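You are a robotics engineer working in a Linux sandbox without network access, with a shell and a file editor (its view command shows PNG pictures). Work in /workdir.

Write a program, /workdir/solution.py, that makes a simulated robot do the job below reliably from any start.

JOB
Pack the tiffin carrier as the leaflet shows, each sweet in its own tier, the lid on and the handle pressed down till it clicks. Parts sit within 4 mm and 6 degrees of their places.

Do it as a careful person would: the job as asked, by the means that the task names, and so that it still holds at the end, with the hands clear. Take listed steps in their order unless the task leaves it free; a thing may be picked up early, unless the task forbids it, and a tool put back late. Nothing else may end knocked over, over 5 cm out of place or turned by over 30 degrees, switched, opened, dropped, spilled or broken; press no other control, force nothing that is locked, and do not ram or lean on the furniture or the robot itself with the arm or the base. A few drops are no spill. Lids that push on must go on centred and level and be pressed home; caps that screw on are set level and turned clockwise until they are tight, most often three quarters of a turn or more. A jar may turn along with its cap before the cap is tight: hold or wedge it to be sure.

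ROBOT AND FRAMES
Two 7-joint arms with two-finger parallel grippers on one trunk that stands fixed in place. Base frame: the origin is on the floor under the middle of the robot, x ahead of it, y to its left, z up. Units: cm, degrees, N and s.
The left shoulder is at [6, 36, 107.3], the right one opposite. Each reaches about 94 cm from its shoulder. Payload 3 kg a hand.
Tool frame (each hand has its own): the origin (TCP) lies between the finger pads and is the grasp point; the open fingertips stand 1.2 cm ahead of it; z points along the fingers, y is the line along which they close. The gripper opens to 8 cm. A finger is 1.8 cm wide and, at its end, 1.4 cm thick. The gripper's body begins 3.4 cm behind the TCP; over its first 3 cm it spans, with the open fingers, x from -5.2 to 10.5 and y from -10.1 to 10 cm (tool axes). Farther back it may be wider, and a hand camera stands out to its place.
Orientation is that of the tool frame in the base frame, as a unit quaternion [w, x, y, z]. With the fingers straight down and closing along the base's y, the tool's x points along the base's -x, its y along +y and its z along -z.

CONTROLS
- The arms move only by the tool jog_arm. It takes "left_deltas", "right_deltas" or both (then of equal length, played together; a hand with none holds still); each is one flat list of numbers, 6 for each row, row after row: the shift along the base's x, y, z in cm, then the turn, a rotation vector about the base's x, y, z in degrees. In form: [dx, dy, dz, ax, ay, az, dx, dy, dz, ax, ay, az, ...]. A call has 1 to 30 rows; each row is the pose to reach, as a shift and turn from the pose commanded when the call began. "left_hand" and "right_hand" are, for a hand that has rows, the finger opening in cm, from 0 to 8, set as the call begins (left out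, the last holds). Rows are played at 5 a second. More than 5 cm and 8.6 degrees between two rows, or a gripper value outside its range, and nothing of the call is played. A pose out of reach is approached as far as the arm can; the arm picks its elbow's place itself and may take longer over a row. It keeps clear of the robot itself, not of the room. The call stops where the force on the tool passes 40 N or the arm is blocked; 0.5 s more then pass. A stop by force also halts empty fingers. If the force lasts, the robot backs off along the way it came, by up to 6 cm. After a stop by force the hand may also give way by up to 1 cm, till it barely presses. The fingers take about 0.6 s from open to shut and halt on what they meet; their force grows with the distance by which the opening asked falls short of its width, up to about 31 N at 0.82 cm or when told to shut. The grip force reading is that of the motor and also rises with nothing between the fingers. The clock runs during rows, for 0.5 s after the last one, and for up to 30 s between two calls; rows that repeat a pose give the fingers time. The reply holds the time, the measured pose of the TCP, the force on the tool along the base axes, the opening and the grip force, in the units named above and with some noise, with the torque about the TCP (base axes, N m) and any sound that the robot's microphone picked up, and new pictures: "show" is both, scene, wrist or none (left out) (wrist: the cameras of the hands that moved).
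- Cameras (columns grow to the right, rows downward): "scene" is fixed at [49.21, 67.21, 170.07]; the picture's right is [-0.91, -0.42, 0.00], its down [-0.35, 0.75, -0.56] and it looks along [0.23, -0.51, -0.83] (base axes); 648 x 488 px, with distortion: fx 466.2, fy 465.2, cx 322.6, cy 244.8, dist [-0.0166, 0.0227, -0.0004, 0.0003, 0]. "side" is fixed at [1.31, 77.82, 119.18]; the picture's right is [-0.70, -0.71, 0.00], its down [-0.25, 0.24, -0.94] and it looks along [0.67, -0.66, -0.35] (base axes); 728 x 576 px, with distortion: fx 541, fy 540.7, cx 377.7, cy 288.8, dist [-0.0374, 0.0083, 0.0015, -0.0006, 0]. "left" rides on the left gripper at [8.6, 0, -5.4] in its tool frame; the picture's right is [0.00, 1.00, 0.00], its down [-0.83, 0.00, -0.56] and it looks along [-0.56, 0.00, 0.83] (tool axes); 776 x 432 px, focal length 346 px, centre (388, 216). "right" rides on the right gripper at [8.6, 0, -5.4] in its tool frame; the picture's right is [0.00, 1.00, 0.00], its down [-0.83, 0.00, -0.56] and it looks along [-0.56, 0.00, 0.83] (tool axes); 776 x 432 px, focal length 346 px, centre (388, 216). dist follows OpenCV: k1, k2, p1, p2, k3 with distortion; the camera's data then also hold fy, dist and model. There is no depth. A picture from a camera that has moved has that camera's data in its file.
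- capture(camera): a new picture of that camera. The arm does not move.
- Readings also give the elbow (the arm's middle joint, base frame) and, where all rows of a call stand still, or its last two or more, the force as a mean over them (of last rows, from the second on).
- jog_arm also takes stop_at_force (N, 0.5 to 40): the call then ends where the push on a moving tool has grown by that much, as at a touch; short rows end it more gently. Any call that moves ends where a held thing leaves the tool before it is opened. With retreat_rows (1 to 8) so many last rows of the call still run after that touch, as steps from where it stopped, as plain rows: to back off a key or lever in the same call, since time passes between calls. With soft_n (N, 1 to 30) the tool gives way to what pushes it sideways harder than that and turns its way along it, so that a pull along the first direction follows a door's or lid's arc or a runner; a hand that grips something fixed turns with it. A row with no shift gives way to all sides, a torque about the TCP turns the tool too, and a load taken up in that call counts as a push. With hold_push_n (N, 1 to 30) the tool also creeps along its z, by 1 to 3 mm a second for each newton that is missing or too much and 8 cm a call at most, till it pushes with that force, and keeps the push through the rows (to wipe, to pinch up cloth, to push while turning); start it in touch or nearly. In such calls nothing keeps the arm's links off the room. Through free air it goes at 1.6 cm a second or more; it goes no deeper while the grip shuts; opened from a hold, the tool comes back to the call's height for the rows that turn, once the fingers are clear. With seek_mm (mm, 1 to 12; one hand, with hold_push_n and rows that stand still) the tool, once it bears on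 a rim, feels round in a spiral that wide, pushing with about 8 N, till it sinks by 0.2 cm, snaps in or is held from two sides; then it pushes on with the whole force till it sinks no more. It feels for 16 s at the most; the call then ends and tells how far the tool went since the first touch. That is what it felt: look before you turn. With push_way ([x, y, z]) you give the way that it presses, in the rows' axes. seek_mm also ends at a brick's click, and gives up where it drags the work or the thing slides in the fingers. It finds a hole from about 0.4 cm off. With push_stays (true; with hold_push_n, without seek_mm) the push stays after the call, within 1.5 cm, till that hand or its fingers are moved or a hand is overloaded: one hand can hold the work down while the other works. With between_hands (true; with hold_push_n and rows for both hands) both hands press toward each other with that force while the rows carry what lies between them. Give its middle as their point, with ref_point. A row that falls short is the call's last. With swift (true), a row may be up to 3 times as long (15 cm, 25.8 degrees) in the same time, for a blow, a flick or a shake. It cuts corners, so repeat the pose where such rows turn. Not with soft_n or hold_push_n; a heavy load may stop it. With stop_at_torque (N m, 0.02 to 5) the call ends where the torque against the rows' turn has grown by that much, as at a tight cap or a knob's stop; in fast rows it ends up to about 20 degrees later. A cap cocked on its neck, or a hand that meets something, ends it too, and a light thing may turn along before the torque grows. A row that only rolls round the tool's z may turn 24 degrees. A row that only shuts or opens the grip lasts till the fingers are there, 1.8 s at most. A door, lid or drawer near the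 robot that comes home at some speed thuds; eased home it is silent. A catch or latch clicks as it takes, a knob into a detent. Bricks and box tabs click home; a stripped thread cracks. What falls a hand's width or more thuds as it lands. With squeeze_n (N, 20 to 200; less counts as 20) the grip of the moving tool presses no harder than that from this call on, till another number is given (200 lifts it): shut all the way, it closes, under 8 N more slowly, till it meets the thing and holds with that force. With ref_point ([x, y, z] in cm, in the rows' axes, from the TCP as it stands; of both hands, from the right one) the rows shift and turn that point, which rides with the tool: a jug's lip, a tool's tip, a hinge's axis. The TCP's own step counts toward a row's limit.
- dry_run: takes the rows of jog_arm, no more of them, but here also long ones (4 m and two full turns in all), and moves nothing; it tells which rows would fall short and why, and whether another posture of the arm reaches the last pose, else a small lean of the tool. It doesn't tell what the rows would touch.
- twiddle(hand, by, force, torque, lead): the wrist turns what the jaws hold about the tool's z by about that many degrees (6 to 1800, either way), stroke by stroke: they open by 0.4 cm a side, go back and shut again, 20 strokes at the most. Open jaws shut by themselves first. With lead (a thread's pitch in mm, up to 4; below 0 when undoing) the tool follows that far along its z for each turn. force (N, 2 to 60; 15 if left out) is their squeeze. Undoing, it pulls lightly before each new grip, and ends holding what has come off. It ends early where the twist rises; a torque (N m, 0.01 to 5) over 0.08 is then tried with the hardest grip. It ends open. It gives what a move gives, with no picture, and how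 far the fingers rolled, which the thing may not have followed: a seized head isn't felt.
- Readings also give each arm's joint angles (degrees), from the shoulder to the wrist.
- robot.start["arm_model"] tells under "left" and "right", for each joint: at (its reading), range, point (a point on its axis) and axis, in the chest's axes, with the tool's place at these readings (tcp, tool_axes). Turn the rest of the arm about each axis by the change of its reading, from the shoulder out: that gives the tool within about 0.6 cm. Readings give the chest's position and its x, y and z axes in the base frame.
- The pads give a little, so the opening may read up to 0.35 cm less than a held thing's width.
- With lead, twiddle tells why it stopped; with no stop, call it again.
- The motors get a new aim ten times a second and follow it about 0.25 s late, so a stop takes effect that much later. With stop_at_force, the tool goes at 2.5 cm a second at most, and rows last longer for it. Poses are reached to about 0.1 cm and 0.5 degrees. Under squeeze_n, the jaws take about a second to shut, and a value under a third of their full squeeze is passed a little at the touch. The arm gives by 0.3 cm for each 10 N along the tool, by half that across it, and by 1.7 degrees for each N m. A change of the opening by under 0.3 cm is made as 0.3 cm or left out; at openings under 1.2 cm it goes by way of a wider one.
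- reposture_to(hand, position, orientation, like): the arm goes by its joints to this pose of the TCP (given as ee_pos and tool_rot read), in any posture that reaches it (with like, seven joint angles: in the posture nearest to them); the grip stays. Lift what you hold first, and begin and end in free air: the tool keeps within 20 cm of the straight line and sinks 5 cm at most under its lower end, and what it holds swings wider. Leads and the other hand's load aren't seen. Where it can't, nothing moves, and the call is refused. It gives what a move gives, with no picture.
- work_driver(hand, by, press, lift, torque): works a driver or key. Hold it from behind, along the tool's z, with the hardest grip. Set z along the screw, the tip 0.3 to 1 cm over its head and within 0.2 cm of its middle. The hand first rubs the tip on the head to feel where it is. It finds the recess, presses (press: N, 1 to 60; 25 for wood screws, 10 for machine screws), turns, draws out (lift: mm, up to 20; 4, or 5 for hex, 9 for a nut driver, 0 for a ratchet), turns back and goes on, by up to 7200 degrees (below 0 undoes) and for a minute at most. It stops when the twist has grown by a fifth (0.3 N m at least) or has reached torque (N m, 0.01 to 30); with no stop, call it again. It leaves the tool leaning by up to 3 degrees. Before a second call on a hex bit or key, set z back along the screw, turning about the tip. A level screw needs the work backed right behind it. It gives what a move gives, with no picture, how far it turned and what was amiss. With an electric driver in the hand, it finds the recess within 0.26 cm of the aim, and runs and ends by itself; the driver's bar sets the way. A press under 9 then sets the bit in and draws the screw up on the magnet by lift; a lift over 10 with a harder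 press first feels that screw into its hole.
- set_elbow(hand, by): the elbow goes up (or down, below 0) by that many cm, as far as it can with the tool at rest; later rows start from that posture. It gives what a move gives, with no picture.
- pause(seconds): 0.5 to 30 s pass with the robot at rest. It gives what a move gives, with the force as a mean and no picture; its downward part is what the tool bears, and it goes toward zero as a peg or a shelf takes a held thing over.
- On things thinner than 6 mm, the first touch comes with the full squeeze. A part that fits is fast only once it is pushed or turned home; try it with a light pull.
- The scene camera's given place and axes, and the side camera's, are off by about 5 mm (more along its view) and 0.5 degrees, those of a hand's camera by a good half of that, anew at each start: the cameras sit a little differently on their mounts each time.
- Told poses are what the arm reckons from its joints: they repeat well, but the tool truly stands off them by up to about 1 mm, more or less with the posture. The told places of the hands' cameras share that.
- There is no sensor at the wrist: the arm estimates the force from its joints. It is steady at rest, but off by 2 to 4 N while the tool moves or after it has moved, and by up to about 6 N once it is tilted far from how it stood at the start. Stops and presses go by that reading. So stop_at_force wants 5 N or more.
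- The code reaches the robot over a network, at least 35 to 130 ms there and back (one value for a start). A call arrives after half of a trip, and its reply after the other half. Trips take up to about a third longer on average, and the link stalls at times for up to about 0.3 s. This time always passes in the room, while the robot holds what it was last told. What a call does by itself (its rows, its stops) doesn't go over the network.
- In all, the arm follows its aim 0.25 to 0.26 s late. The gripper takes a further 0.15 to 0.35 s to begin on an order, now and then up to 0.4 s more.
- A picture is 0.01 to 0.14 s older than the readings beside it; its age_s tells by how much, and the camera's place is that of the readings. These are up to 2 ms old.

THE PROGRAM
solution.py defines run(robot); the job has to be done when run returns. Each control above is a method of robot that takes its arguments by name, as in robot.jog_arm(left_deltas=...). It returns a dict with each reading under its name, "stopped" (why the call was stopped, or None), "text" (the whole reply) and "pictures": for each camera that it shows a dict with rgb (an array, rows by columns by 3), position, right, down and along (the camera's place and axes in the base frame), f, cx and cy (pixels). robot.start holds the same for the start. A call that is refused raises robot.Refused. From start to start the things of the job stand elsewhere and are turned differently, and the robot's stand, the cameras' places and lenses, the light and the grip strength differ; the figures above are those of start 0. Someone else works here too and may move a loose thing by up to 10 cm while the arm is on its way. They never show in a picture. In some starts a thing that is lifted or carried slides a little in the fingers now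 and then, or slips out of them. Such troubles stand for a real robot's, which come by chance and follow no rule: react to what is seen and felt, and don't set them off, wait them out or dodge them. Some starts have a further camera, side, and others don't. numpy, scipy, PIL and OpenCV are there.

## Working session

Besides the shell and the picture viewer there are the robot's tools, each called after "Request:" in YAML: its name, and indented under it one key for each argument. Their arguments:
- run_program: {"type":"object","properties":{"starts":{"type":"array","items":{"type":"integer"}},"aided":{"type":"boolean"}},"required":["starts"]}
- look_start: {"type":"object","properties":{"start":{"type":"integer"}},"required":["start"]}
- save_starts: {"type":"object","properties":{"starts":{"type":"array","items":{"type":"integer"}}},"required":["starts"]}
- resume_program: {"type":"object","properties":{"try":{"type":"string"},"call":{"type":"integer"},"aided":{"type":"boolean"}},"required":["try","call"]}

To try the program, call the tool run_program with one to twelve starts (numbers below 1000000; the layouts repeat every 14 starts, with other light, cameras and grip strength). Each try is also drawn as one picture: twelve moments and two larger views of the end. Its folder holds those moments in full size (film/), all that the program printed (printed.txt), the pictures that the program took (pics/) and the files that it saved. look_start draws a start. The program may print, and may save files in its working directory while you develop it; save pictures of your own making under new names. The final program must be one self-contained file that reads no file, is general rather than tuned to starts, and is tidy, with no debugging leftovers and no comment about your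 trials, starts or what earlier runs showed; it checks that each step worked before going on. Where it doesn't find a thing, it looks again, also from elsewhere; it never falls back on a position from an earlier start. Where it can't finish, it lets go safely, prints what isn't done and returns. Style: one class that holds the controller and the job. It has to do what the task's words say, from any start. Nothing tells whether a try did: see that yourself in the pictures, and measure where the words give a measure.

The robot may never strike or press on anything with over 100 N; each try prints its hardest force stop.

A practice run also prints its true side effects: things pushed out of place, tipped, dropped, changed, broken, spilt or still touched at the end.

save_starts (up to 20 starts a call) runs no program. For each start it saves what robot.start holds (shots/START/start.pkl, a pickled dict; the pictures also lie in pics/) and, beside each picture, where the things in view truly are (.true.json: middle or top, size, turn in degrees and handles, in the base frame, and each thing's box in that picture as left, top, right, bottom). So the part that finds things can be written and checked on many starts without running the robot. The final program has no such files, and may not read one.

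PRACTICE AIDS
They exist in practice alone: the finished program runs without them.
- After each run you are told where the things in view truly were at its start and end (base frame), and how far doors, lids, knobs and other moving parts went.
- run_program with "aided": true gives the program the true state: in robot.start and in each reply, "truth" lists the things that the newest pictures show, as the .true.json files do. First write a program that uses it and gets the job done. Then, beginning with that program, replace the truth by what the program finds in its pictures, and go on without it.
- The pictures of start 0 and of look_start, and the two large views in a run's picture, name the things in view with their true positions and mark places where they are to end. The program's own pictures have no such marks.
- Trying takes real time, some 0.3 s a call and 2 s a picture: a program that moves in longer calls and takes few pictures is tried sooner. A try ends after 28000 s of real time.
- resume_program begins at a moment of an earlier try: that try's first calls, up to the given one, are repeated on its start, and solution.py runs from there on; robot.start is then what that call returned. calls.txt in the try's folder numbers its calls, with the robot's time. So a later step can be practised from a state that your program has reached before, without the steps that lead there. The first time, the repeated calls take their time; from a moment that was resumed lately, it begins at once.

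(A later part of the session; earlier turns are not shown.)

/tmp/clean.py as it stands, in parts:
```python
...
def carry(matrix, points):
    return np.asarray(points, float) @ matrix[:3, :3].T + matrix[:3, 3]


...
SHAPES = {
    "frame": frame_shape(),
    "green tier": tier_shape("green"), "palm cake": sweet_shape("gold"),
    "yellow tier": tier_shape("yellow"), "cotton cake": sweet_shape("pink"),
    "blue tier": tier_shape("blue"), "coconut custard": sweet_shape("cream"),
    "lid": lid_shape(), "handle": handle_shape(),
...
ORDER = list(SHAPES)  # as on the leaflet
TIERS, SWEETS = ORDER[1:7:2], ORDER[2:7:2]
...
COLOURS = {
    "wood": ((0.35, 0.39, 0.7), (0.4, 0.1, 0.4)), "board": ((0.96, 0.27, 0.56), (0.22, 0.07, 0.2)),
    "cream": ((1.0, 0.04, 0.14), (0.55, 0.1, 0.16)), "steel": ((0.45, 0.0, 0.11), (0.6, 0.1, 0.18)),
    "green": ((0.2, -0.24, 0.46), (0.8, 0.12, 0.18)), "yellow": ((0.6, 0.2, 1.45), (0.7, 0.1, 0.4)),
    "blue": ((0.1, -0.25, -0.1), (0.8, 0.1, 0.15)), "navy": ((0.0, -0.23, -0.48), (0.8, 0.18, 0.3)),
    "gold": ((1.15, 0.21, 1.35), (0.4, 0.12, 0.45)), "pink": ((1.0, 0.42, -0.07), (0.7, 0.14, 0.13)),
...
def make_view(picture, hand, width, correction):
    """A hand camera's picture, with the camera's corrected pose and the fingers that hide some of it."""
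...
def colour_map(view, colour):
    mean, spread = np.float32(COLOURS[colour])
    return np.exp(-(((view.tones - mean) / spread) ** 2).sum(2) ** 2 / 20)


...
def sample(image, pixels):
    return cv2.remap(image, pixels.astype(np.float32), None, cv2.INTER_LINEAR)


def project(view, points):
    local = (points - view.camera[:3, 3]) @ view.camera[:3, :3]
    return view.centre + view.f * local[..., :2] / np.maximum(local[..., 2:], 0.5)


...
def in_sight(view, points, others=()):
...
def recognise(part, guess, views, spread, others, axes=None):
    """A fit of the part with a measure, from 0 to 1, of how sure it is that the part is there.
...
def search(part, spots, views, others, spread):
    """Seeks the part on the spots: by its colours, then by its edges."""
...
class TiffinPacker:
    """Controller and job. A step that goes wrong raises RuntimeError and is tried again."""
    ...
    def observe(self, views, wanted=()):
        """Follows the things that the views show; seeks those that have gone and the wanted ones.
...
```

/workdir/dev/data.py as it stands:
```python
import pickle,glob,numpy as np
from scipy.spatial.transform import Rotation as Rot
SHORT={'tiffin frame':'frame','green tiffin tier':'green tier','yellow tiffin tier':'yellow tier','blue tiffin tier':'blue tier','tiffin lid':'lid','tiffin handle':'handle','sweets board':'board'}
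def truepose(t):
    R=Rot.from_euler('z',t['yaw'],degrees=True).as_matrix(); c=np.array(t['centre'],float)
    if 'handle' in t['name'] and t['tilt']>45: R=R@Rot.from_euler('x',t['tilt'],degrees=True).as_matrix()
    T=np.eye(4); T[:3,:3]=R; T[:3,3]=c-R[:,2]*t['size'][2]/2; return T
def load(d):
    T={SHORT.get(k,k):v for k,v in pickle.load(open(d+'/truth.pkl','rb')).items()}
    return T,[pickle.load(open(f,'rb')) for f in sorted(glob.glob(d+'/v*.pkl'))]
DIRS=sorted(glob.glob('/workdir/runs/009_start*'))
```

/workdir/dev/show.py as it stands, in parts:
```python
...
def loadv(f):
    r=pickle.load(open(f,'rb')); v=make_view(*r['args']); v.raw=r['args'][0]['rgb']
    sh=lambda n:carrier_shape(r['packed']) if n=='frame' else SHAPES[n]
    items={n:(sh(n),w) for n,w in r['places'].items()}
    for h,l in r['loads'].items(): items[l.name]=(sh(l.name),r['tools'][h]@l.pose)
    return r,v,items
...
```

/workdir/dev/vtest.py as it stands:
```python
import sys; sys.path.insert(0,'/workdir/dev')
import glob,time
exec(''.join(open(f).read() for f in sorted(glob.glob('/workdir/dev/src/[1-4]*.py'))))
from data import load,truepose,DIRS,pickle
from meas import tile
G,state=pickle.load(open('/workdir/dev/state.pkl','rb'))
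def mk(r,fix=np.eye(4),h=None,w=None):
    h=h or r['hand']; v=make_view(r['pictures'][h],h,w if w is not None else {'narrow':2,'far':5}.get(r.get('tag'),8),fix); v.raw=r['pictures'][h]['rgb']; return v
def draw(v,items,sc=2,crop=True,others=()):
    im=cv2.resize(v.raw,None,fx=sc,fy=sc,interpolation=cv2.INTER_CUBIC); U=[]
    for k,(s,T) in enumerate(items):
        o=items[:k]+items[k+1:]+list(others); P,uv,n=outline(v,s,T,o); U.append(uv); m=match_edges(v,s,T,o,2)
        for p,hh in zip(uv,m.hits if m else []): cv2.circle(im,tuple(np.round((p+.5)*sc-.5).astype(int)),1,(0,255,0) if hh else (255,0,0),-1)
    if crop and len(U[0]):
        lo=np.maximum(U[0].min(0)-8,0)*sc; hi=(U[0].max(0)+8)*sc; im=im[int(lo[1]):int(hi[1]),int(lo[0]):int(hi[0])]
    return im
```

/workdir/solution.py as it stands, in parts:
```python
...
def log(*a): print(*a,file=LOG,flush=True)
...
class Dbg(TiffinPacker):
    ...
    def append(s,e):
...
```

```bash
cd /workdir; ls runs | tail -15; sed -n 1,200p runs/025_start55/log.txt | cut -c1-220 | head -90
```

```text
024_start45
024_start46
024_start47
025_start43
025_start46
025_start48
025_start49
025_start50
025_start51
025_start52
025_start53
025_start54
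025_start55
025_start56
025_start57
PICK c18 green tier left cost 0.7 lean 0 yaw 0 slant 0 from [83.   31.75 71.93] to [78.71 12.07 72.32]
  obs c22 green tier err[ 0.05  0.04 -0.03] yaw-0.3 tilt0.3/0  
  obs c24 green tier err[ 0.06  0.02 -0.07] yaw-0.3 tilt0.1/0  
   c26 t60 l [79.65, 36.18, 75.95] F [1.1, 0.8, 0.9] w None 3.01 0.1  
   c27 t62 l [79.67, 36.17, 75.98] F [1.2, 0.5, 1.1] w 0.0 0.41 33.7  
  load c29 green tier sup 0.90/0.92 n60 d [-0.09 -0.06 -0.03] [-0.6 -0.1  0. ] err[ 0.06  0.02 -0.02] yaw-0.4 tilt0.9/1
  conveyed c29-30 4s
  load c32 green tier sup 0.85/0.85 n60 d [ 0.03 -0.01 -0.01] [-0.1 -0.1 -0. ] err[ 0.13  0.04 -0.07] yaw0.3 tilt0.0/0
  obs c32 frame err[ 0.06 -0.03  0.05] yaw0.4 tilt0.0/0  
  load c38 green tier sup 0.88/0.83 n60 d [-0.   -0.02 -0.01] [-0.3 -0.1 -0.1] err[ 0.05  0.01 -0.1 ] yaw0.4 tilt0.4/0
  obs c38 frame err[ 0.07 -0.02  0.05] yaw0.5 tilt0.0/0  
   c43 t80 l [74.57, 15.78, 80.81] F [0.5, 1.0, -0.2] w None 0.4 33.0  
   c44 t83 l [74.68, 15.8, 76.26] F [0.5, 0.9, 1.2] w None 0.4 33.5 stopped in row 10 (left hand): the force on t 
  lowered [ 0.07 -0.   -0.01]
   c45 t84 l [74.68, 15.81, 76.26] F [0.5, 1.0, 1.2] w 2.2 2.2 0.1  
   c47 t88 l [74.64, 15.78, 99.98] F [0.2, 0.1, 0.1] w 8.0 8.0 0.1  
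  obs c48 green tier err[ 0.08 -0.    0.05] yaw-0.2 tilt0.3/0  
  SEAT c48 green tier [-0.39 -0.24  0.03] 0.8 err[ 0.08 -0.    0.05] yaw-0.2 tilt0.3/0 true [0.   0.   0.35]
PICK c52 palm cake left cost 3.2 lean 20 yaw 172.5 slant 0 from [ 58.47 -25.13  72.03] to [78. 40. 72.]
  obs c57 palm cake err[-0.23  0.03 -0.39] yaw0.0 tilt2.7/13  
  obs c59 palm cake UNSEEN  MISS ['palm cake']
TROUBLE c59 the palm cake isn't where it was
PICK c65 palm cake left cost 3.2 lean 20 yaw 172.5 slant 0 from [ 58.49 -25.06  71.99] to [78. 40. 72.]
  obs c70 palm cake err[-0.3  -0.01 -0.28] yaw0.0 tilt3.6/13  
  obs c72 palm cake UNSEEN  MISS ['palm cake']
TROUBLE c72 the palm cake isn't where it was
PICK c78 palm cake left cost 3.3 lean 20 yaw 172.5 slant 0 from [ 58.5  -25.12  72.09] to [78. 40. 72.]
  obs c83 palm cake err[-0.28  0.   -0.26] yaw0.0 tilt4.2/13  
  obs c85 palm cake UNSEEN  MISS ['palm cake']
TROUBLE c85 the palm cake isn't where it was
PICK c91 palm cake left cost 3.3 lean 20 yaw 172.5 slant 0 from [ 58.52 -25.12  72.11] to [78. 40. 72.]
  obs c96 palm cake err[-0.27  0.02 -0.23] yaw0.0 tilt4.5/13  
  obs c98 palm cake UNSEEN  MISS ['palm cake']
TROUBLE c98 the palm cake isn't where it was
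PICK c104 palm cake left cost 3.3 lean 20 yaw 172.5 slant 0 from [ 58.52 -25.11  72.13] to [78. 40. 72.]
  obs c109 palm cake err[-0.27  0.01 -0.19] yaw0.0 tilt4.8/13  
  obs c111 palm cake UNSEEN  MISS ['palm cake']
TROUBLE c111 the palm cake isn't where it was
PICK c117 palm cake right cost 3.4 lean 0 yaw 7.5 slant 0 from [ 58.55 -25.08  72.17] to [ 57. -16.  72.]
  obs c121 palm cake err[ 0.03  0.01 -0.03] yaw0.0 tilt6.2/13  
  obs c123 palm cake err[-0.    0.02  0.04] yaw0.0 tilt8.7/13  
   c125 t226 r [58.26, -25.14, 75.03] F [-0.3, -0.5, 1.1] w None 6.6 0.1  
   c126 t228 r [58.25, -25.13, 75.04] F [-0.4, -0.5, 1.1] w 5.1 5.1 0.0  
   c127 t228 r [58.25, -25.13, 75.04] F [-0.5, -0.4, 1.2] w 4.5 4.56 1.8  
  load c130 palm cake sup 0.38/0.38 n47 d [ 0.01 -0.01  0.02] [ 0.1 -1.1  0. ] err[ 0.06  0.   -0.13] yaw0.0 tilt9.8/13
  conveyed c130-131 2s
   c132 t235 r [57.03, -16.03, 74.7] F [-0.9, 0.1, 1.0] w None 4.54 1.2  
  lowered [ 0.03 -0.03  0.02]
   c133 t236 r [56.96, -16.05, 74.69] F [-0.3, -0.4, 0.7] w 6.54 6.54 0.0  
PICK c139 palm cake left cost 1.1 lean 0 yaw 187.5 slant 0 from [ 57.13 -16.04  71.96] to [78.71 12.18 72.92]
  obs c143 palm cake err[-0.01 -0.02 -0.01] yaw0.0 tilt0.3/0  
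  obs c145 palm cake err[0.03 0.02 0.05] yaw0.0 tilt0.3/0  
   c147 t258 l [56.89, -16.08, 74.63] F [0.3, 1.8, -0.1] w None 6.6 0.0  
   c148 t259 l [56.91, -16.08, 74.65] F [0.6, 1.8, 0.1] w 5.1 5.1 0.1  
   c149 t260 l [56.91, -16.08, 74.66] F [0.6, 1.8, 0.2] w 4.5 4.59 3.3  
  load c152 palm cake sup 0.75/0.75 n51 d [ 0.01 -0.   -0.11] [ 0.1 -1.5  0. ] err[-0.03 -0.08  0.13] yaw0.0 tilt2.0/0
  conveyed c152-154 7s
  load c156 palm cake sup 0.76/0.76 n51 d [ 0.   -0.    0.05] [-0.1 -0.5 -0. ] err[ 0.03 -0.01  0.16] yaw0.0 tilt2.2/0
  obs c156 frame err[ 0.11 -0.05  0.05] yaw0.5 tilt0.0/0  
  load c162 palm cake sup 0.71/0.71 n49 d [-0.   -0.    0.03] [-0.1 -0.1 -0. ] err[ 0.02 -0.04  0.16] yaw0.0 tilt2.4/0
  obs c162 frame err[ 0.13 -0.05  0.05] yaw0.4 tilt0.0/0  
   c167 t281 l [78.7, 12.11, 75.64] F [-0.2, 1.5, 1.8] w None 4.58 3.1  
  lowered [-0.03 -0.05  0.04]
   c168 t282 l [78.7, 12.12, 75.5] F [-0.3, 1.8, 0.8] w 5.3 5.26 0.1  
   c170 t285 l [78.7, 12.19, 100.09] F [2.1, 1.5, 1.4] w 8.0 7.96 0.0  
  obs c171 palm cake err[ 0.06 -0.02 -0.  ] yaw0.0 tilt0.4/0  
  SEAT c171 palm cake [ 0.05 -0.08 -0.  ] 0.0 err[ 0.04 -0.02  0.07] yaw0.0 tilt0.0/0 true [ 0.1 -0.1  0.9]
PICK c175 yellow tier left cost 0.4 lean 0 yaw 180 slant 0 from [64.2  32.82 71.91] to [78.75 12.18 77.12]
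  obs c179 yellow tier err[ 0.01 -0.12 -0.06] yaw-0.0 tilt0.1/0  
  obs c181 yellow tier err[ 0.02 -0.09 -0.04] yaw0.1 tilt0.2/0  
   c183 t304 l [59.13, 34.68, 75.89] F [0.8, 0.3, 1.2] w None 3.01 0.0  
   c184 t305 l [59.15, 34.71, 75.91] F [0.7, 0.7, 1.4] w 0.0 0.4 34.1  
  load c186 yellow tier sup 0.87/0.80 n55 d [ 0.08  0.05 -0.07] [ 0.2 -0.5  0.9] err[-0.02 -0.07 -0.  ] yaw0.0 tilt0.2/0
  conveyed c186-187 4s
  load c189 yellow tier sup 0.76/0.76 n55 d [ 0.   -0.02  0.05] [0.1 0.2 0.3] err[-0.01 -0.09 -0.06] yaw0.3 tilt0.7/1
  obs c189 frame err[ 0.   -0.09  0.05] yaw0.8 tilt0.0/0  
  load c193 yellow tier sup 0.75/0.71 n55 d [ 0.07 -0.02 -0.  ] [0. 0. 0.] err[ 0.02 -0.03 -0.09] yaw-0.3 tilt0.4/0
  obs c193 frame err[ 0.02 -0.03  0.05] yaw0.9 tilt0.0/0  
   c198 t322 l [74.53, 15.67, 81.08] F [0.6, 1.0, -2.3] w None 0.4 33.7  
   c199 t323 l [74.57, 15.61, 81.0] F [0.7, 1.6, 0.0] w None 0.4 34.2 stopped in row 1 (left hand): the force on th 
  lowered [ 0.02 -0.05 -0.1 ]
   c200 t324 l [74.58, 15.62, 80.99] F [0.3, 1.8, 0.0] w 2.2 2.2 0.0  
   c202 t327 l [74.53, 15.6, 99.93] F [1.0, 0.2, -0.5] w 8.0 8.0 0.0  
  obs c203 yellow tier err[ 0.   -0.1  -0.03] yaw-0.3 tilt0.2/0  MISS ['frame']
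  SEAT c203 yellow tier [-0.01 -0.18 -0.05] 0.2 err[ 0.   -0.1  -0.03] yaw-0.3 tilt0.2/0 true [ 0.   -0.1   5.15]
PICK c207 cotton cake left cost 1.4 lean 0 yaw 247.5 slant 0 from [64.4   0.59 71.93] to [78.72 12.11 77.72]
  obs c211 cotton cake err[-0.12 -0.1   0.04] yaw0.0 tilt2.6/0  
  obs c213 cotton cake err[-0.16 -0.04  0.05] yaw0.0 tilt2.8/0  
   c217 t347 l [64.23, 0.58, 74.63] F [1.1, 1.4, 0.8] w None 6.6 0.2  
   c218 t348 l [64.27, 0.6, 74.63] F [0.5, 1.1, 0.5] w 5.1 5.1 0.2  
```

```bash
cd /workdir/dev; cat show.py; cat t9.py; cat chk.py
```

```text
from vtest import *
def loadv(f):
    r=pickle.load(open(f,'rb')); v=make_view(*r['args']); v.raw=r['args'][0]['rgb']
    sh=lambda n:carrier_shape(r['packed']) if n=='frame' else SHAPES[n]
    items={n:(sh(n),w) for n,w in r['places'].items()}
    for h,l in r['loads'].items(): items[l.name]=(sh(l.name),r['tools'][h]@l.pose)
    return r,v,items
if __name__=='__main__':
    ims=[]
    for a in sys.argv[2:]:
        f=glob.glob('/workdir/runs/%s*/v%03d.pkl'%(sys.argv[1],int(a)))[0]; r,v,items=loadv(f)
        ims.append(cv2.putText(draw(v,list(items.values()),1 if len(sys.argv)>4 else 2,False).copy(),a,(4,16),0,.6,(255,255,0),2))
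    tile(ims,'/tmp/m.png',1560)
import sys,glob,time,pickle,faulthandler
faulthandler.dump_traceback_later(200,exit=True)
exec(''.join(open(f).read() for f in sorted(glob.glob('/workdir/dev/src/[1-5]*.py'))))
d='/workdir/runs/'+sys.argv[1]
R=[pickle.load(open(d+'/v%03d.pkl'%int(a),'rb')) for a in sys.argv[2:]]
class Rb: start={}
j=TiffinPacker(Rb); r=R[-1]; j.places=r['places']; j.packed=r['packed']; j.bare=r['bare']
V=[make_view(*r['args']) for r in R]
t=time.time(); print(j.observe(V,['frame',*ORDER[j.packed:]]),time.time()-t,flush=True)
for n,w in j.places.items(): print(n,w[:3,3].round(1),round(tilt_of(w),1))
wood, board = (np.array([sample(colour_map(view, colour), project(view, GRID)) for view in V]) for colour in ("wood", "board"))
j.bare = (j.bare | (wood.max(0) > 0.3)) & (board.sum(0) <= 0.6 * np.maximum(wood, board).sum(0) + 0.05)
t=time.time(); p=plan_site(j.world(),j.packed,j.bare); print(p and (p.hand,p.goal[:3,3]),time.time()-t)

import resource; print(resource.getrusage(resource.RUSAGE_SELF).ru_maxrss/1e3,'MB')
import sys,glob,re,pickle,numpy as np
for d in sorted(glob.glob('/workdir/runs/%s_*'%sys.argv[1]),key=lambda d:int(d.split('start')[1])):
    L=open(d+'/log.txt').read().split('\n'); print('==',d[14:],open(d+'/printed.txt').read().strip().split('\n')[-1],'picks',sum(l.startswith('PICK') for l in L),'centrings',sum('SEAT' in l for l in L)-9)
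    for l in L:
        if l.startswith('TROUBLE') or 'TRUE-MOVE' in l and len(sys.argv)>2 or 'snap' in l or 'Error' in l or 'thud' in l: print('   ',l[:150])
        m=re.search(r'w 4.5 (\S+) (\S+)',l)
        if m and float(m[2])>7: print('    hard',l[:12],m[1],m[2])
```

```bash
cd /workdir/dev; OMP_NUM_THREADS=1 python3 show.py 025_start55 57 59 121 123; cat vtest.py | head -60
```

```text
import sys; sys.path.insert(0,'/workdir/dev')
import glob,time
exec(''.join(open(f).read() for f in sorted(glob.glob('/workdir/dev/src/[1-4]*.py'))))
from data import load,truepose,DIRS,pickle
from meas import tile
G,state=pickle.load(open('/workdir/dev/state.pkl','rb'))
def mk(r,fix=np.eye(4),h=None,w=None):
    h=h or r['hand']; v=make_view(r['pictures'][h],h,w if w is not None else {'narrow':2,'far':5}.get(r.get('tag'),8),fix); v.raw=r['pictures'][h]['rgb']; return v
def draw(v,items,sc=2,crop=True,others=()):
    im=cv2.resize(v.raw,None,fx=sc,fy=sc,interpolation=cv2.INTER_CUBIC); U=[]
    for k,(s,T) in enumerate(items):
        o=items[:k]+items[k+1:]+list(others); P,uv,n=outline(v,s,T,o); U.append(uv); m=match_edges(v,s,T,o,2)
        for p,hh in zip(uv,m.hits if m else []): cv2.circle(im,tuple(np.round((p+.5)*sc-.5).astype(int)),1,(0,255,0) if hh else (255,0,0),-1)
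    if crop and len(U[0]):
        lo=np.maximum(U[0].min(0)-8,0)*sc; hi=(U[0].max(0)+8)*sc; im=im[int(lo[1]):int(hi[1]),int(lo[0]):int(hi[0])]
    return im
```

View /tmp/m.png

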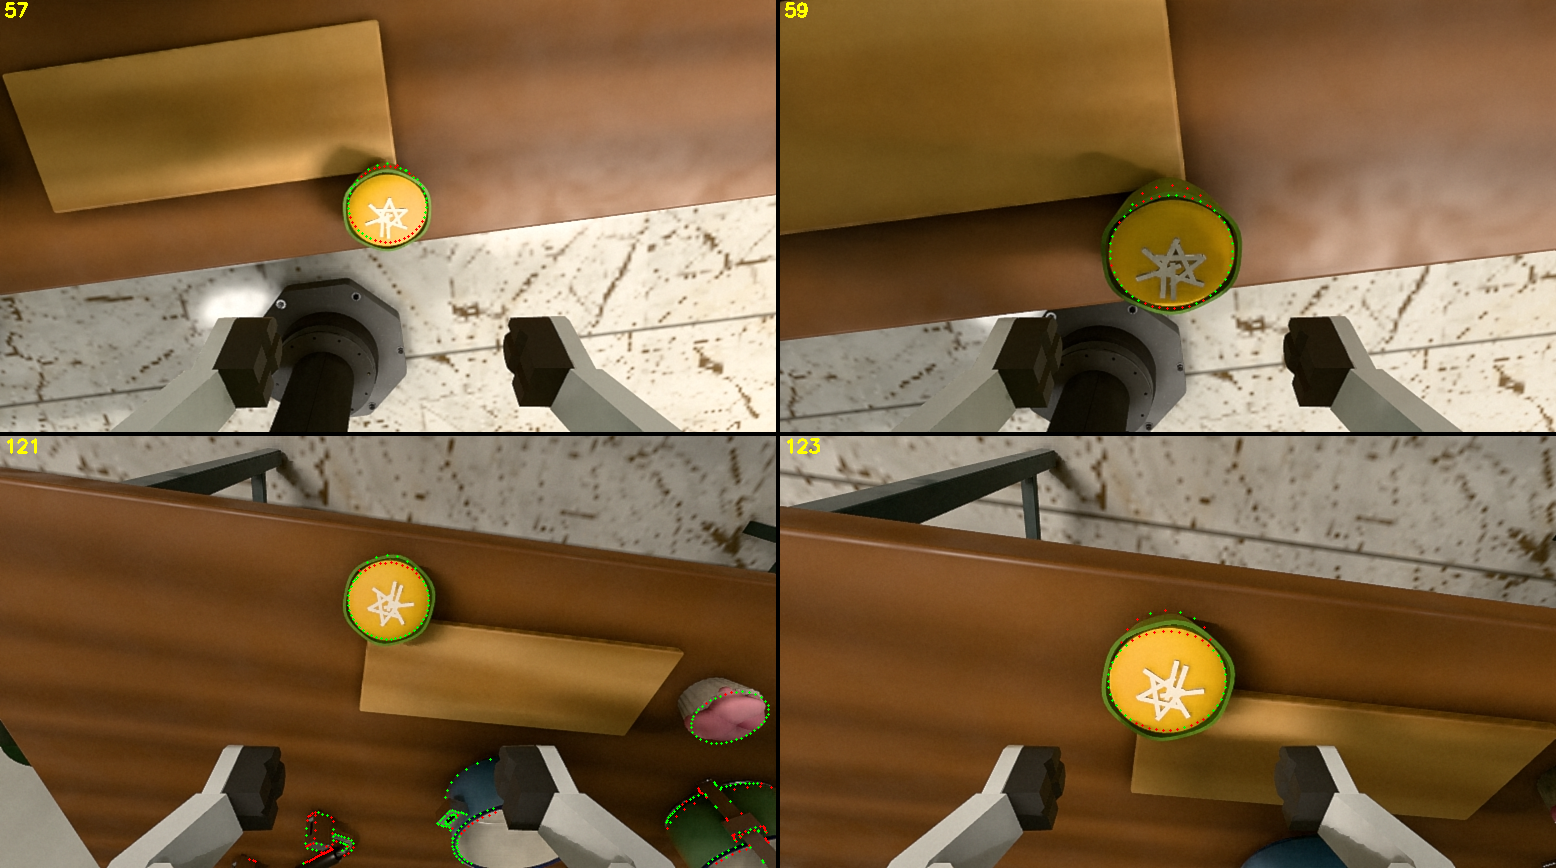

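```bash
cd /workdir/dev; cat > t11.py <<'EOF'
from show import *
for c in (57,59,72,123):
    r,v,items=loadv('/workdir/runs/025_start55/v%03d.pkl'%c)
    p,w=items['palm cake']; oth=[x for n,x in items.items() if n!='palm cake']
    f=recognise(p,w,[v],(0.5,0.5,0.2,1.5,1.5,3),oth)
    pts=carry(f.pose,p.probes[0][1])
    print(c,'sup %.2f seen %d sure %.2f'%(f.support,f.seen,f.sure),'tones',np.median(sample(v.tones,project(v,pts)[None])[0],0).round(2),'colour',sample(colour_map(v,'gold'),project(v,pts)[None]).mean().round(2))
EOF
OMP_NUM_THREADS=1 python3 t11.py
```

```text
57 sup 0.84 seen 55 sure 0.84 tones [1.04 0.23 0.76] colour 0.76
59 sup 0.80 seen 56 sure 0.38 tones [0.47 0.26 2.03] colour 0.25
72 sup 0.76 seen 55 sure 0.35 tones [0.48 0.26 2.06] colour 0.24
123 sup 0.91 seen 57 sure 0.91 tones [1.26 0.28 1.19] colour 0.86
```

```bash
cd /workdir; ls runs/0{17,19,20,24,25}_*/v*.pkl | wc -l; du -sh runs; df -h /workdir | tail -1; cd dev; cat > t12.py <<'EOF'
from show import *
import re
out=[]
for d in sorted(glob.glob('/workdir/runs/0[12][045679]_start*')):
    if not glob.glob(d+'/log.txt'): continue
    L=open(d+'/log.txt').read()
    calls=set(int(c) for c in re.findall(r'(?:obs|SEAT) c(\d+)',L))
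    for c in sorted(calls):
        f=d+'/v%03d.pkl'%c
        if not glob.glob(f): continue
        r=pickle.load(open(f,'rb'))
        if 'tools' not in r: continue
        r,v,items=loadv(f)
        for n in SWEETS+['lid']+TIERS+['handle']:
            if n in r['places'] and n in r['truth']:
                p,w=items[n]; t=r['truth'][n]
                if norm(np.array(t['centre'][:2])-carry(w,p.solid).mean(0)[:2])>(0.6 if n!='handle' else 1.5): continue
                dist=norm(v.camera[:3,3]-w[:3,3])
                if dist>32: continue
                pts=carry(w,p.probes[0][1]); cl=in_sight(v,pts,[x for m,x in items.items() if m!=n])
                if cl.sum()<6: continue
                T=sample(v.tones,project(v,pts)[None])[0][cl]
                out.append((d[14:],c,n,dist,T))
pickle.dump(out,open('/tmp/tones.pkl','wb')); print(len(out))
EOF
time OMP_NUM_THREADS=1 python3 t12.py
```

```text
2959
6.3G	runs
/dev/vda        252G  7.8G   74G  10% /
1137ls: cannot access 'runs/017_*/v*.pkl': No such file or directory

real	1m28.813s
user	1m19.433s
sys	0m4.366s
```

```bash
cd /workdir/dev; cat > t13.py <<'EOF'
from vtest import *
O=pickle.load(open('/tmp/tones.pkl','rb'))
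def val(T,c): 
    m,s=np.float32(c); return np.exp(-(((T-m)/s)**2).sum(1)**2/20)
ALT={'gold':((1.0,0.23,1.5),(0.55,0.12,0.55))}
for n in SWEETS+['lid']+TIERS+['handle']:
    col,_,share=SHAPES[n].probes[0]; R=[o for o in O if o[2]==n]
    med=np.array([np.median(o[4],0) for o in R])
    print(n,col,len(R),COLOURS[col]); print('   pct',np.percentile(med,[1,5,50,95,99],axis=0).round(2).T.tolist())
    for c in [COLOURS[col]]+([ALT[col]] if col in ALT else []):
        s=np.array([min((val(o[4],c).sum()+1)/(len(o[4])+1)/(0.75*share),1) for o in R])
        print('   shows',np.percentile(s,[0,1,5,10,25]).round(2),[(R[i][0],R[i][1],med[i].round(2).tolist()) for i in s.argsort()[:3]])
EOF
OMP_NUM_THREADS=1 python3 t13.py | sed 's/0000000[0-9]*//g; s/9999999[0-9]*/9/g'
```

```text
palm cake gold 101 ((1.15, 0.21, 1.35), (0.4, 0.12, 0.45))
   pct [[0.47, 0.73, 1.15, 1.28, 1.38], [0.17, 0.2, 0.24, 0.3, 0.31], [0.62, 0.81, 1.52, 2.07, 2.09]]
   shows [0.4  0.49 0.74 0.95 1.  ] [('025_start55', 59, [0.46000000834465027, 0.25999999046325684, 2.069999933242798]), ('025_start55', 98, [0.49000000953674316, 0.27000001072883606, 2.109999895095825]), ('025_start55', 85, [0.47999998927116394, 0.25999999046325684, 2.0399999618530273])]
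   shows [0.99 1.   1.   1.   1.  ] [('024_start40', 79, [0.9599999785423279, 0.18000000715255737, 0.6200000047683716]), ('019_start13', 21, [1.2599999904632568, 0.20999999344348907, 1.2200000286102295]), ('019_start7', 22, [1.2000000476837158, 0.30000001192092896, 1.940000057220459])]
cotton cake pink 157 ((1.0, 0.42, -0.07), (0.7, 0.14, 0.13))
   pct [[0.74, 0.87, 1.13, 1.24, 1.28], [0.33, 0.34, 0.4, 0.46, 0.48], [-0.09, -0.09, -0.04, 0.01, 0.01]]
   shows [1. 1. 1. 1. 1.] [('019_start13', 45, [1.2699999809265137, 0.3499999940395355, -0.07]), ('019_start13', 71, [1.159999966621399, 0.3700000047683716, -0.07]), ('019_start4', 46, [1.2100000381469727, 0.4099999964237213, -0.029])]
coconut custard cream 189 ((1.0, 0.04, 0.14), (0.55, 0.1, 0.16))
   pct [[0.72, 0.89, 1.14, 1.31, 1.4], [-0.02, -0.02, 0.02, 0.07, 0.08], [0.04, 0.07, 0.1, 0.16, 0.18]]
   shows [0.5  0.88 1.   1.   1.  ] [('024_start43', 255, [0.5799999833106995, 0.009, -0.07]), ('025_start54', 117, [0.5899999737739563, -0.05, 0.6899999976158142]), ('024_start47', 192, [0.949999988079071, 0.0, 0.25])]
lid cream 161 ((1.0, 0.04, 0.14), (0.55, 0.1, 0.16))
   pct [[0.97, 1.01, 1.16, 1.25, 1.32], [0.0, 0.01, 0.05, 0.11, 0.11], [0.09, 0.14, 0.17, 0.22, 0.24]]
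   shows [1. 1. 1. 1. 1.] [('020_start28', 111, [1.3799999952316284, 0.009, 0.1599999964237213]), ('020_start28', 247, [1.190000057220459, 0.009, 0.17000000178813934]), ('020_start28', 249, [1.1699999570846558, 0.009, 0.17000000178813934])]
green tier cream 82 ((1.0, 0.04, 0.14), (0.55, 0.1, 0.16))
   pct [[0.56, 0.75, 0.86, 1.01, 1.13], [-0.01, -0.01, 0.03, 0.1, 0.1], [0.09, 0.1, 0.14, 0.2, 0.22]]
   shows [1. 1. 1. 1. 1.] [('020_start28', 41, [0.8100000023841858, -0.009, 0.11999999731779099]), ('020_start28', 43, [0.7699999809265137, -0.009, 0.12999999523162842]), ('020_start29', 41, [0.8999999761581421, 0.019, 0.1])]
yellow tier cream 124 ((1.0, 0.04, 0.14), (0.55, 0.1, 0.16))
   pct [[0.37, 0.57, 0.85, 1.0, 1.08], [-0.01, -0.01, 0.03, 0.1, 0.1], [0.1, 0.1, 0.14, 0.21, 0.24]]
   shows [1. 1. 1. 1. 1.] [('010_start0', 23, [1.0700000524520874, 0.019, 0.14]), ('020_start28', 23, [0.9300000071525574, -0.009, 0.109]), ('020_start28', 111, [0.699999988079071, -0.009, 0.1599999964237213])]
blue tier cream 124 ((1.0, 0.04, 0.14), (0.55, 0.1, 0.16))
   pct [[0.46, 0.53, 0.9, 1.12, 1.17], [-0.01, -0.01, 0.04, 0.1, 0.11], [0.08, 0.1, 0.16, 0.23, 0.28]]
   shows [0.95 1.   1.   1.   1.  ] [('020_start31', 195, [0.6200000047683716, 0.23000000417232513, 0.07999999821186066]), ('020_start28', 180, [1.0399999618530273, 0.07999999821186066, 0.18000000715255737]), ('020_start28', 202, [0.9599999785423279, 0.07, 0.18000000715255737])]
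handle black 199 ((-0.65, 0.09, 0.3), (0.35, 0.14, 0.3))
   pct [[-1.09, -0.92, -0.58, -0.09, 0.34], [-0.02, -0.01, 0.09, 0.21, 0.24], [0.06, 0.13, 0.38, 0.57, 0.65]]
   shows [0.6  0.7  0.92 1.   1.  ] [('025_start53', 404, [0.3400000035762787, -0.019, 0.05]), ('025_start52', 342, [0.039, -0.009, 0.05999999865889549]), ('020_start36', 381, [0.1599999964237213, 0.05, 0.109])]
```

```bash
cd /workdir; cat runs/0{19,20,24,25}_*/log.txt | grep ' load c' | python3 -c "
import sys,re
n=0
for l in sys.stdin:
    m=re.search(r'sup (\S+)/(\S+) n(\d+)',l); a,b=float(m[1]),float(m[2]); n+=1
    if b>a+0.075 or (a<0.55 and 'cake' not in l and 'custard' not in l): print(l.rstrip()[:170])
print(n)"
```

```text
  load c305 handle sup 0.73/0.88 n56 d [ 0.22 -0.01 -0.18] [ 1.8 -0.6  0.5] err[-0.04  0.02 -0.06] yaw-0.0 tilt2.1/1
  load c223 blue tier sup 0.56/0.74 n53 d [-0.07  0.15  0.15] [-1.6  1.9  0.3] err[-0.21  0.02 -0.07] yaw-0.5 tilt8.2/9
  load c320 handle sup 0.63/0.92 n48 d [ 0.11  0.17 -0.1 ] [-0.1  0.4  0.4] err[-0.27 -0.02  0.16] yaw-0.3 tilt98.6/98
  load c338 handle sup 0.75/0.84 n57 d [ 0.53  0.05 -0.51] [ 1.5 -4.1 -0.3] err[0.   0.15 0.43] yaw-0.1 tilt4.2/1
  load c200 blue tier sup 0.49/0.67 n73 d [0.02 0.02 0.  ] [ 0.1 -0.1  0. ] err[ 0.13  0.1  -0.05] yaw-0.1 tilt0.0/0
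  load c304 handle sup 0.86/0.97 n74 d [ 0.16  0.17 -0.12] [-0.5  0.2 -0.7] err[-0.36  0.08 -0.04] yaw1.2 tilt98.7/98
  load c332 handle sup 0.76/0.90 n51 d [ 0.28  0.06 -0.51] [ 1.  -7.5 -0.7] err[ 0.09 -0.09  0.44] yaw0.4 tilt7.7/1
  load c334 handle sup 0.53/0.73 n66 d [ 0.1   0.01 -0.27] [7.  0.5 0.3] err[0.08 0.01 0.09] yaw-0.3 tilt7.2/7
  load c331 handle sup 0.77/0.86 n49 d [ 0.47 -0.01 -0.41] [ 0.9 -6.5 -0.4] err[0.07 0.12 0.39] yaw0.3 tilt6.6/2
  load c359 handle sup 0.50/0.82 n11 d [-0.39  0.11  0.03] [-1.6 -5.3  0.2] err[-0.3   0.11 -0.06] yaw-0.7 tilt92.9/98
  load c383 handle sup 0.62/0.88 n24 d [ 0.03  0.12 -0.05] [ 0.3 -0.4  0.5] err[-0.05 -0.14  0.1 ] yaw-1.4 tilt40.5/39
  load c312 handle sup 0.79/0.88 n56 d [ 0.09 -0.02 -0.29] [-0.3 -1.5  0.2] err[0.02 0.04 0.38] yaw0.2 tilt1.3/0
  load c54 green tier sup 0.63/0.78 n51 d [0.08 0.08 0.21] [ 0.   0.3 -0.3] err[ 0.04 -0.08 -0.01] yaw-0.1 tilt0.2/0
  load c198 blue tier sup 0.79/0.87 n72 d [0.   0.01 0.14] [ 0.4 -0.5  1. ] err[-0.03 -0.11 -0.07] yaw1.0 tilt18.9/19
  load c300 handle sup 0.83/0.91 n36 d [ 0.05 -0.08 -0.07] [ 0.2  0.4 -0.2] err[ 0.1   0.04 -0.09] yaw0.4 tilt41.3/41
  load c304 handle sup 0.89/0.97 n31 d [-0.06 -0.06  0.16] [-0.3 -1.  -0.4] err[ 0.03  0.2  -0.04] yaw0.9 tilt40.2/41
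  load c317 handle sup 0.79/0.88 n48 d [ 0.32  0.   -0.26] [-2.4 -7.   0.4] err[-0.05  0.03  0.31] yaw-0.2 tilt7.5/3
  load c53 green tier sup 0.62/0.76 n62 d [ 0.04 -0.02  0.1 ] [-0.2 -0.  -0.6] err[-0.08  0.1  -0.07] yaw0.5 tilt0.1/0
  load c128 yellow tier sup 0.81/0.89 n63 d [-0.01 -0.01  0.04] [ 0.5 -0.3  0.5] err[ 0.02 -0.02 -0.04] yaw-0.2 tilt1.1/1
  load c321 handle sup 0.69/0.89 n54 d [ 0.3  -0.03 -0.56] [-0.  -1.7  0.2] err[-0.08  0.12  0.41] yaw-0.3 tilt1.7/0
  load c281 lid sup 0.21/0.81 n74 d [0.42 0.07 2.09] [-0.5 -1.1 -0. ] err[0.11 0.01 0.11] yaw0.0 tilt1.1/3
  load c335 handle sup 0.76/0.90 n60 d [ 0.42  0.04 -0.38] [ 0.7 -1.7  0.4] err[0.18 0.12 0.35] yaw0.1 tilt2.2/2
  load c28 frame sup 0.58/0.94 n168 d [0.06 0.1  1.69] [-0.3  0.3  0. ] err[-0.08  0.05 -0.05] yaw-0.4 tilt0.2/0
  load c59 green tier sup 0.81/0.90 n62 d [0.02 0.   0.05] [0.2 0.3 0.5] err[ 0.08 -0.01 -0.07] yaw0.5 tilt0.4/1
  load c308 handle sup 0.52/0.58 n63 d [ 0.19  0.05 -0.12] [ 0.3  2.  -0.1] err[ 0.48 -0.03 -0.07] yaw0.6 tilt2.2/8
  load c314 handle sup 0.57/0.78 n63 d [ 0.21  0.04 -0.33] [ 7.  -2.3 -0.2] err[0.09 0.02 0.23] yaw0.2 tilt7.6/8
  load c137 yellow tier sup 0.86/0.97 n64 d [ 0.03 -0.01 -0.08] [ 0.4 -0.6  0.6] err[ 0.06 -0.05 -0.06] yaw0.0 tilt0.7/1
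  load c208 blue tier sup 0.38/0.78 n119 d [1.01 0.1  2.29] [1.6 0.3 5. ] err[ 0.22  0.03 -0.01] yaw0.1 tilt0.2/0
  load c392 handle sup 0.77/0.97 n68 d [ 0.23  0.14 -0.12] [-0.3  0.4 -0.5] err[-0.28 -0.07  0.04] yaw0.9 tilt98.7/98
  load c468 handle sup 0.52/0.77 n66 d [-0.06  0.01 -0.12] [5.4 2.2 0.3] err[-0.    0.04 -0.12] yaw0.1 tilt5.9/5
  load c328 handle sup 0.85/0.94 n52 d [ 0.15  0.11 -0.03] [-0.2  0.7 -0.8] err[-0.21 -0.05  0.03] yaw1.2 tilt98.9/98
  load c113 yellow tier sup 0.80/0.88 n79 d [ 0.03 -0.03 -0.02] [-0.   0.1 -0.1] err[ 0.02 -0.1  -0.01] yaw-0.2 tilt0.1/0
  load c210 blue tier sup 0.70/0.79 n58 d [-0.03  0.19  0.02] [-0.8  0.3 -0.9] err[-0.13  0.04 -0.12] yaw0.0 tilt0.8/1
  load c383 handle sup 0.52/0.85 n39 d [0.06 0.24 0.03] [1.  0.9 1.1] err[-0.01 -0.2   0.11] yaw-0.6 tilt99.0/98
  load c401 handle sup 0.83/0.91 n58 d [ 0.38  0.01 -0.21] [ 0.5 -2.1 -0.1] err[0.01 0.09 0.36] yaw-0.1 tilt1.9/1
  load c119 yellow tier sup 0.81/0.90 n63 d [0.01 0.02 0.04] [ 0.1 -0.1  0.4] err[ 0.03 -0.1  -0.06] yaw0.1 tilt0.4/1
  load c325 handle sup 0.76/0.87 n54 d [ 0.06  0.03 -0.4 ] [-0.6  0.3 -0.2] err[-0.02  0.01  0.25] yaw0.1 tilt0.7/1
  load c312 handle sup 0.81/0.91 n56 d [ 0.06  0.02 -0.17] [-0.8 -1.2 -0.1] err[-0.02  0.04  0.21] yaw-0.1 tilt1.8/1
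  load c239 blue tier sup 0.71/0.87 n31 d [ 0.21 -0.04 -0.44] [-0.4  1.3  1. ] err[-0.04  0.63  0.3 ] yaw-1.3 tilt1.5/1
  load c378 handle sup 0.76/0.89 n47 d [-0.01  0.05 -0.1 ] [ 0.1 -0.3  0. ] err[-0.01 -0.08 -0.03] yaw-0.1 tilt40.5/40
  load c374 handle sup 0.41/0.60 n110 d [0.52 0.11 1.83] [1.7 3.3 2.1] err[0.14 0.   0.31] yaw-2.1 tilt101.2/96
  load c49 green tier sup 0.34/0.69 n131 d [-0.69 -0.11  2.07] [ 1.9 -0.  -4.7] err[-0.16 -0.02  0.13] yaw4.8 tilt1.4/0
  load c207 blue tier sup 0.80/0.92 n62 d [-0.02 -0.08  0.08] [-0.6  0.8  0.1] err[-0.01  0.05 -0.02] yaw0.1 tilt9.2/9
914
```

```bash
cd /workdir/dev; cat > t14.py <<'EOF'
import sys,glob,time,pickle
exec(''.join(open(f).read() for f in sorted(glob.glob('/workdir/dev/src/[1-5]*.py'))))
if len(sys.argv)>2: COLOURS['gold']=eval(sys.argv[2])
class Rb: start={}
for d in sorted(glob.glob('/workdir/runs/%s_*'%sys.argv[1])):
    F=sorted(glob.glob(d+'/v*.pkl'))[6:8]
    if len(F)<2: continue
    R=[pickle.load(open(f,'rb')) for f in F]; truth={}
    for r in R: truth.update(r['truth'])
    j=TiffinPacker(Rb); V=[make_view(*r['args']) for r in R]
    seen=j.observe(V,ORDER)
    bad=[(n,round(float(norm(carry(j.places[n],SHAPES[n].solid).mean(0)[:2]-truth[n]['centre'][:2])),1)) for n in seen if n in truth and norm(carry(j.places[n],SHAPES[n].solid).mean(0)[:2]-truth[n]['centre'][:2])>(1.5 if n=='handle' else 0.5)]
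    print(d[14:],'miss',[n for n in ORDER if n not in seen],'bad',bad,flush=True)
EOF
(OMP_NUM_THREADS=1 python3 t14.py '02[05]' > /tmp/a.txt & OMP_NUM_THREADS=1 python3 t14.py '02[05]' '((1.0,0.23,1.5),(0.55,0.12,0.55))' > /tmp/b.txt; wait); paste /tmp/a.txt /tmp/b.txt
```

```text
020_start28 miss [] bad []	020_start28 miss [] bad []
020_start29 miss [] bad []	020_start29 miss [] bad []
020_start30 miss [] bad []	020_start30 miss [] bad []
020_start31 miss [] bad []	020_start31 miss [] bad []
020_start32 miss [] bad []	020_start32 miss [] bad []
020_start33 miss [] bad []	020_start33 miss [] bad []
020_start34 miss [] bad []	020_start34 miss [] bad []
020_start35 miss [] bad [('coconut custard', 0.6)]	020_start35 miss [] bad [('coconut custard', 0.6)]
020_start36 miss [] bad []	020_start36 miss [] bad []
020_start37 miss [] bad []	020_start37 miss [] bad []
020_start38 miss [] bad []	020_start38 miss [] bad []
020_start39 miss [] bad []	020_start39 miss [] bad []
025_start43 miss [] bad []	025_start43 miss [] bad []
025_start46 miss [] bad []	025_start46 miss [] bad []
025_start48 miss ['handle'] bad []	025_start48 miss ['handle'] bad []
025_start49 miss [] bad [('coconut custard', 0.5)]	025_start49 miss [] bad [('coconut custard', 0.5)]
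025_start50 miss ['green tier'] bad []	025_start50 miss ['green tier'] bad []
025_start51 miss [] bad []	025_start51 miss [] bad []
025_start52 miss [] bad []	025_start52 miss [] bad []
025_start53 miss [] bad []	025_start53 miss [] bad []
025_start54 miss [] bad []	025_start54 miss [] bad []
025_start55 miss [] bad []	025_start55 miss [] bad []
025_start56 miss [] bad []	025_start56 miss [] bad []
025_start57 miss [] bad []	025_start57 miss [] bad []
```

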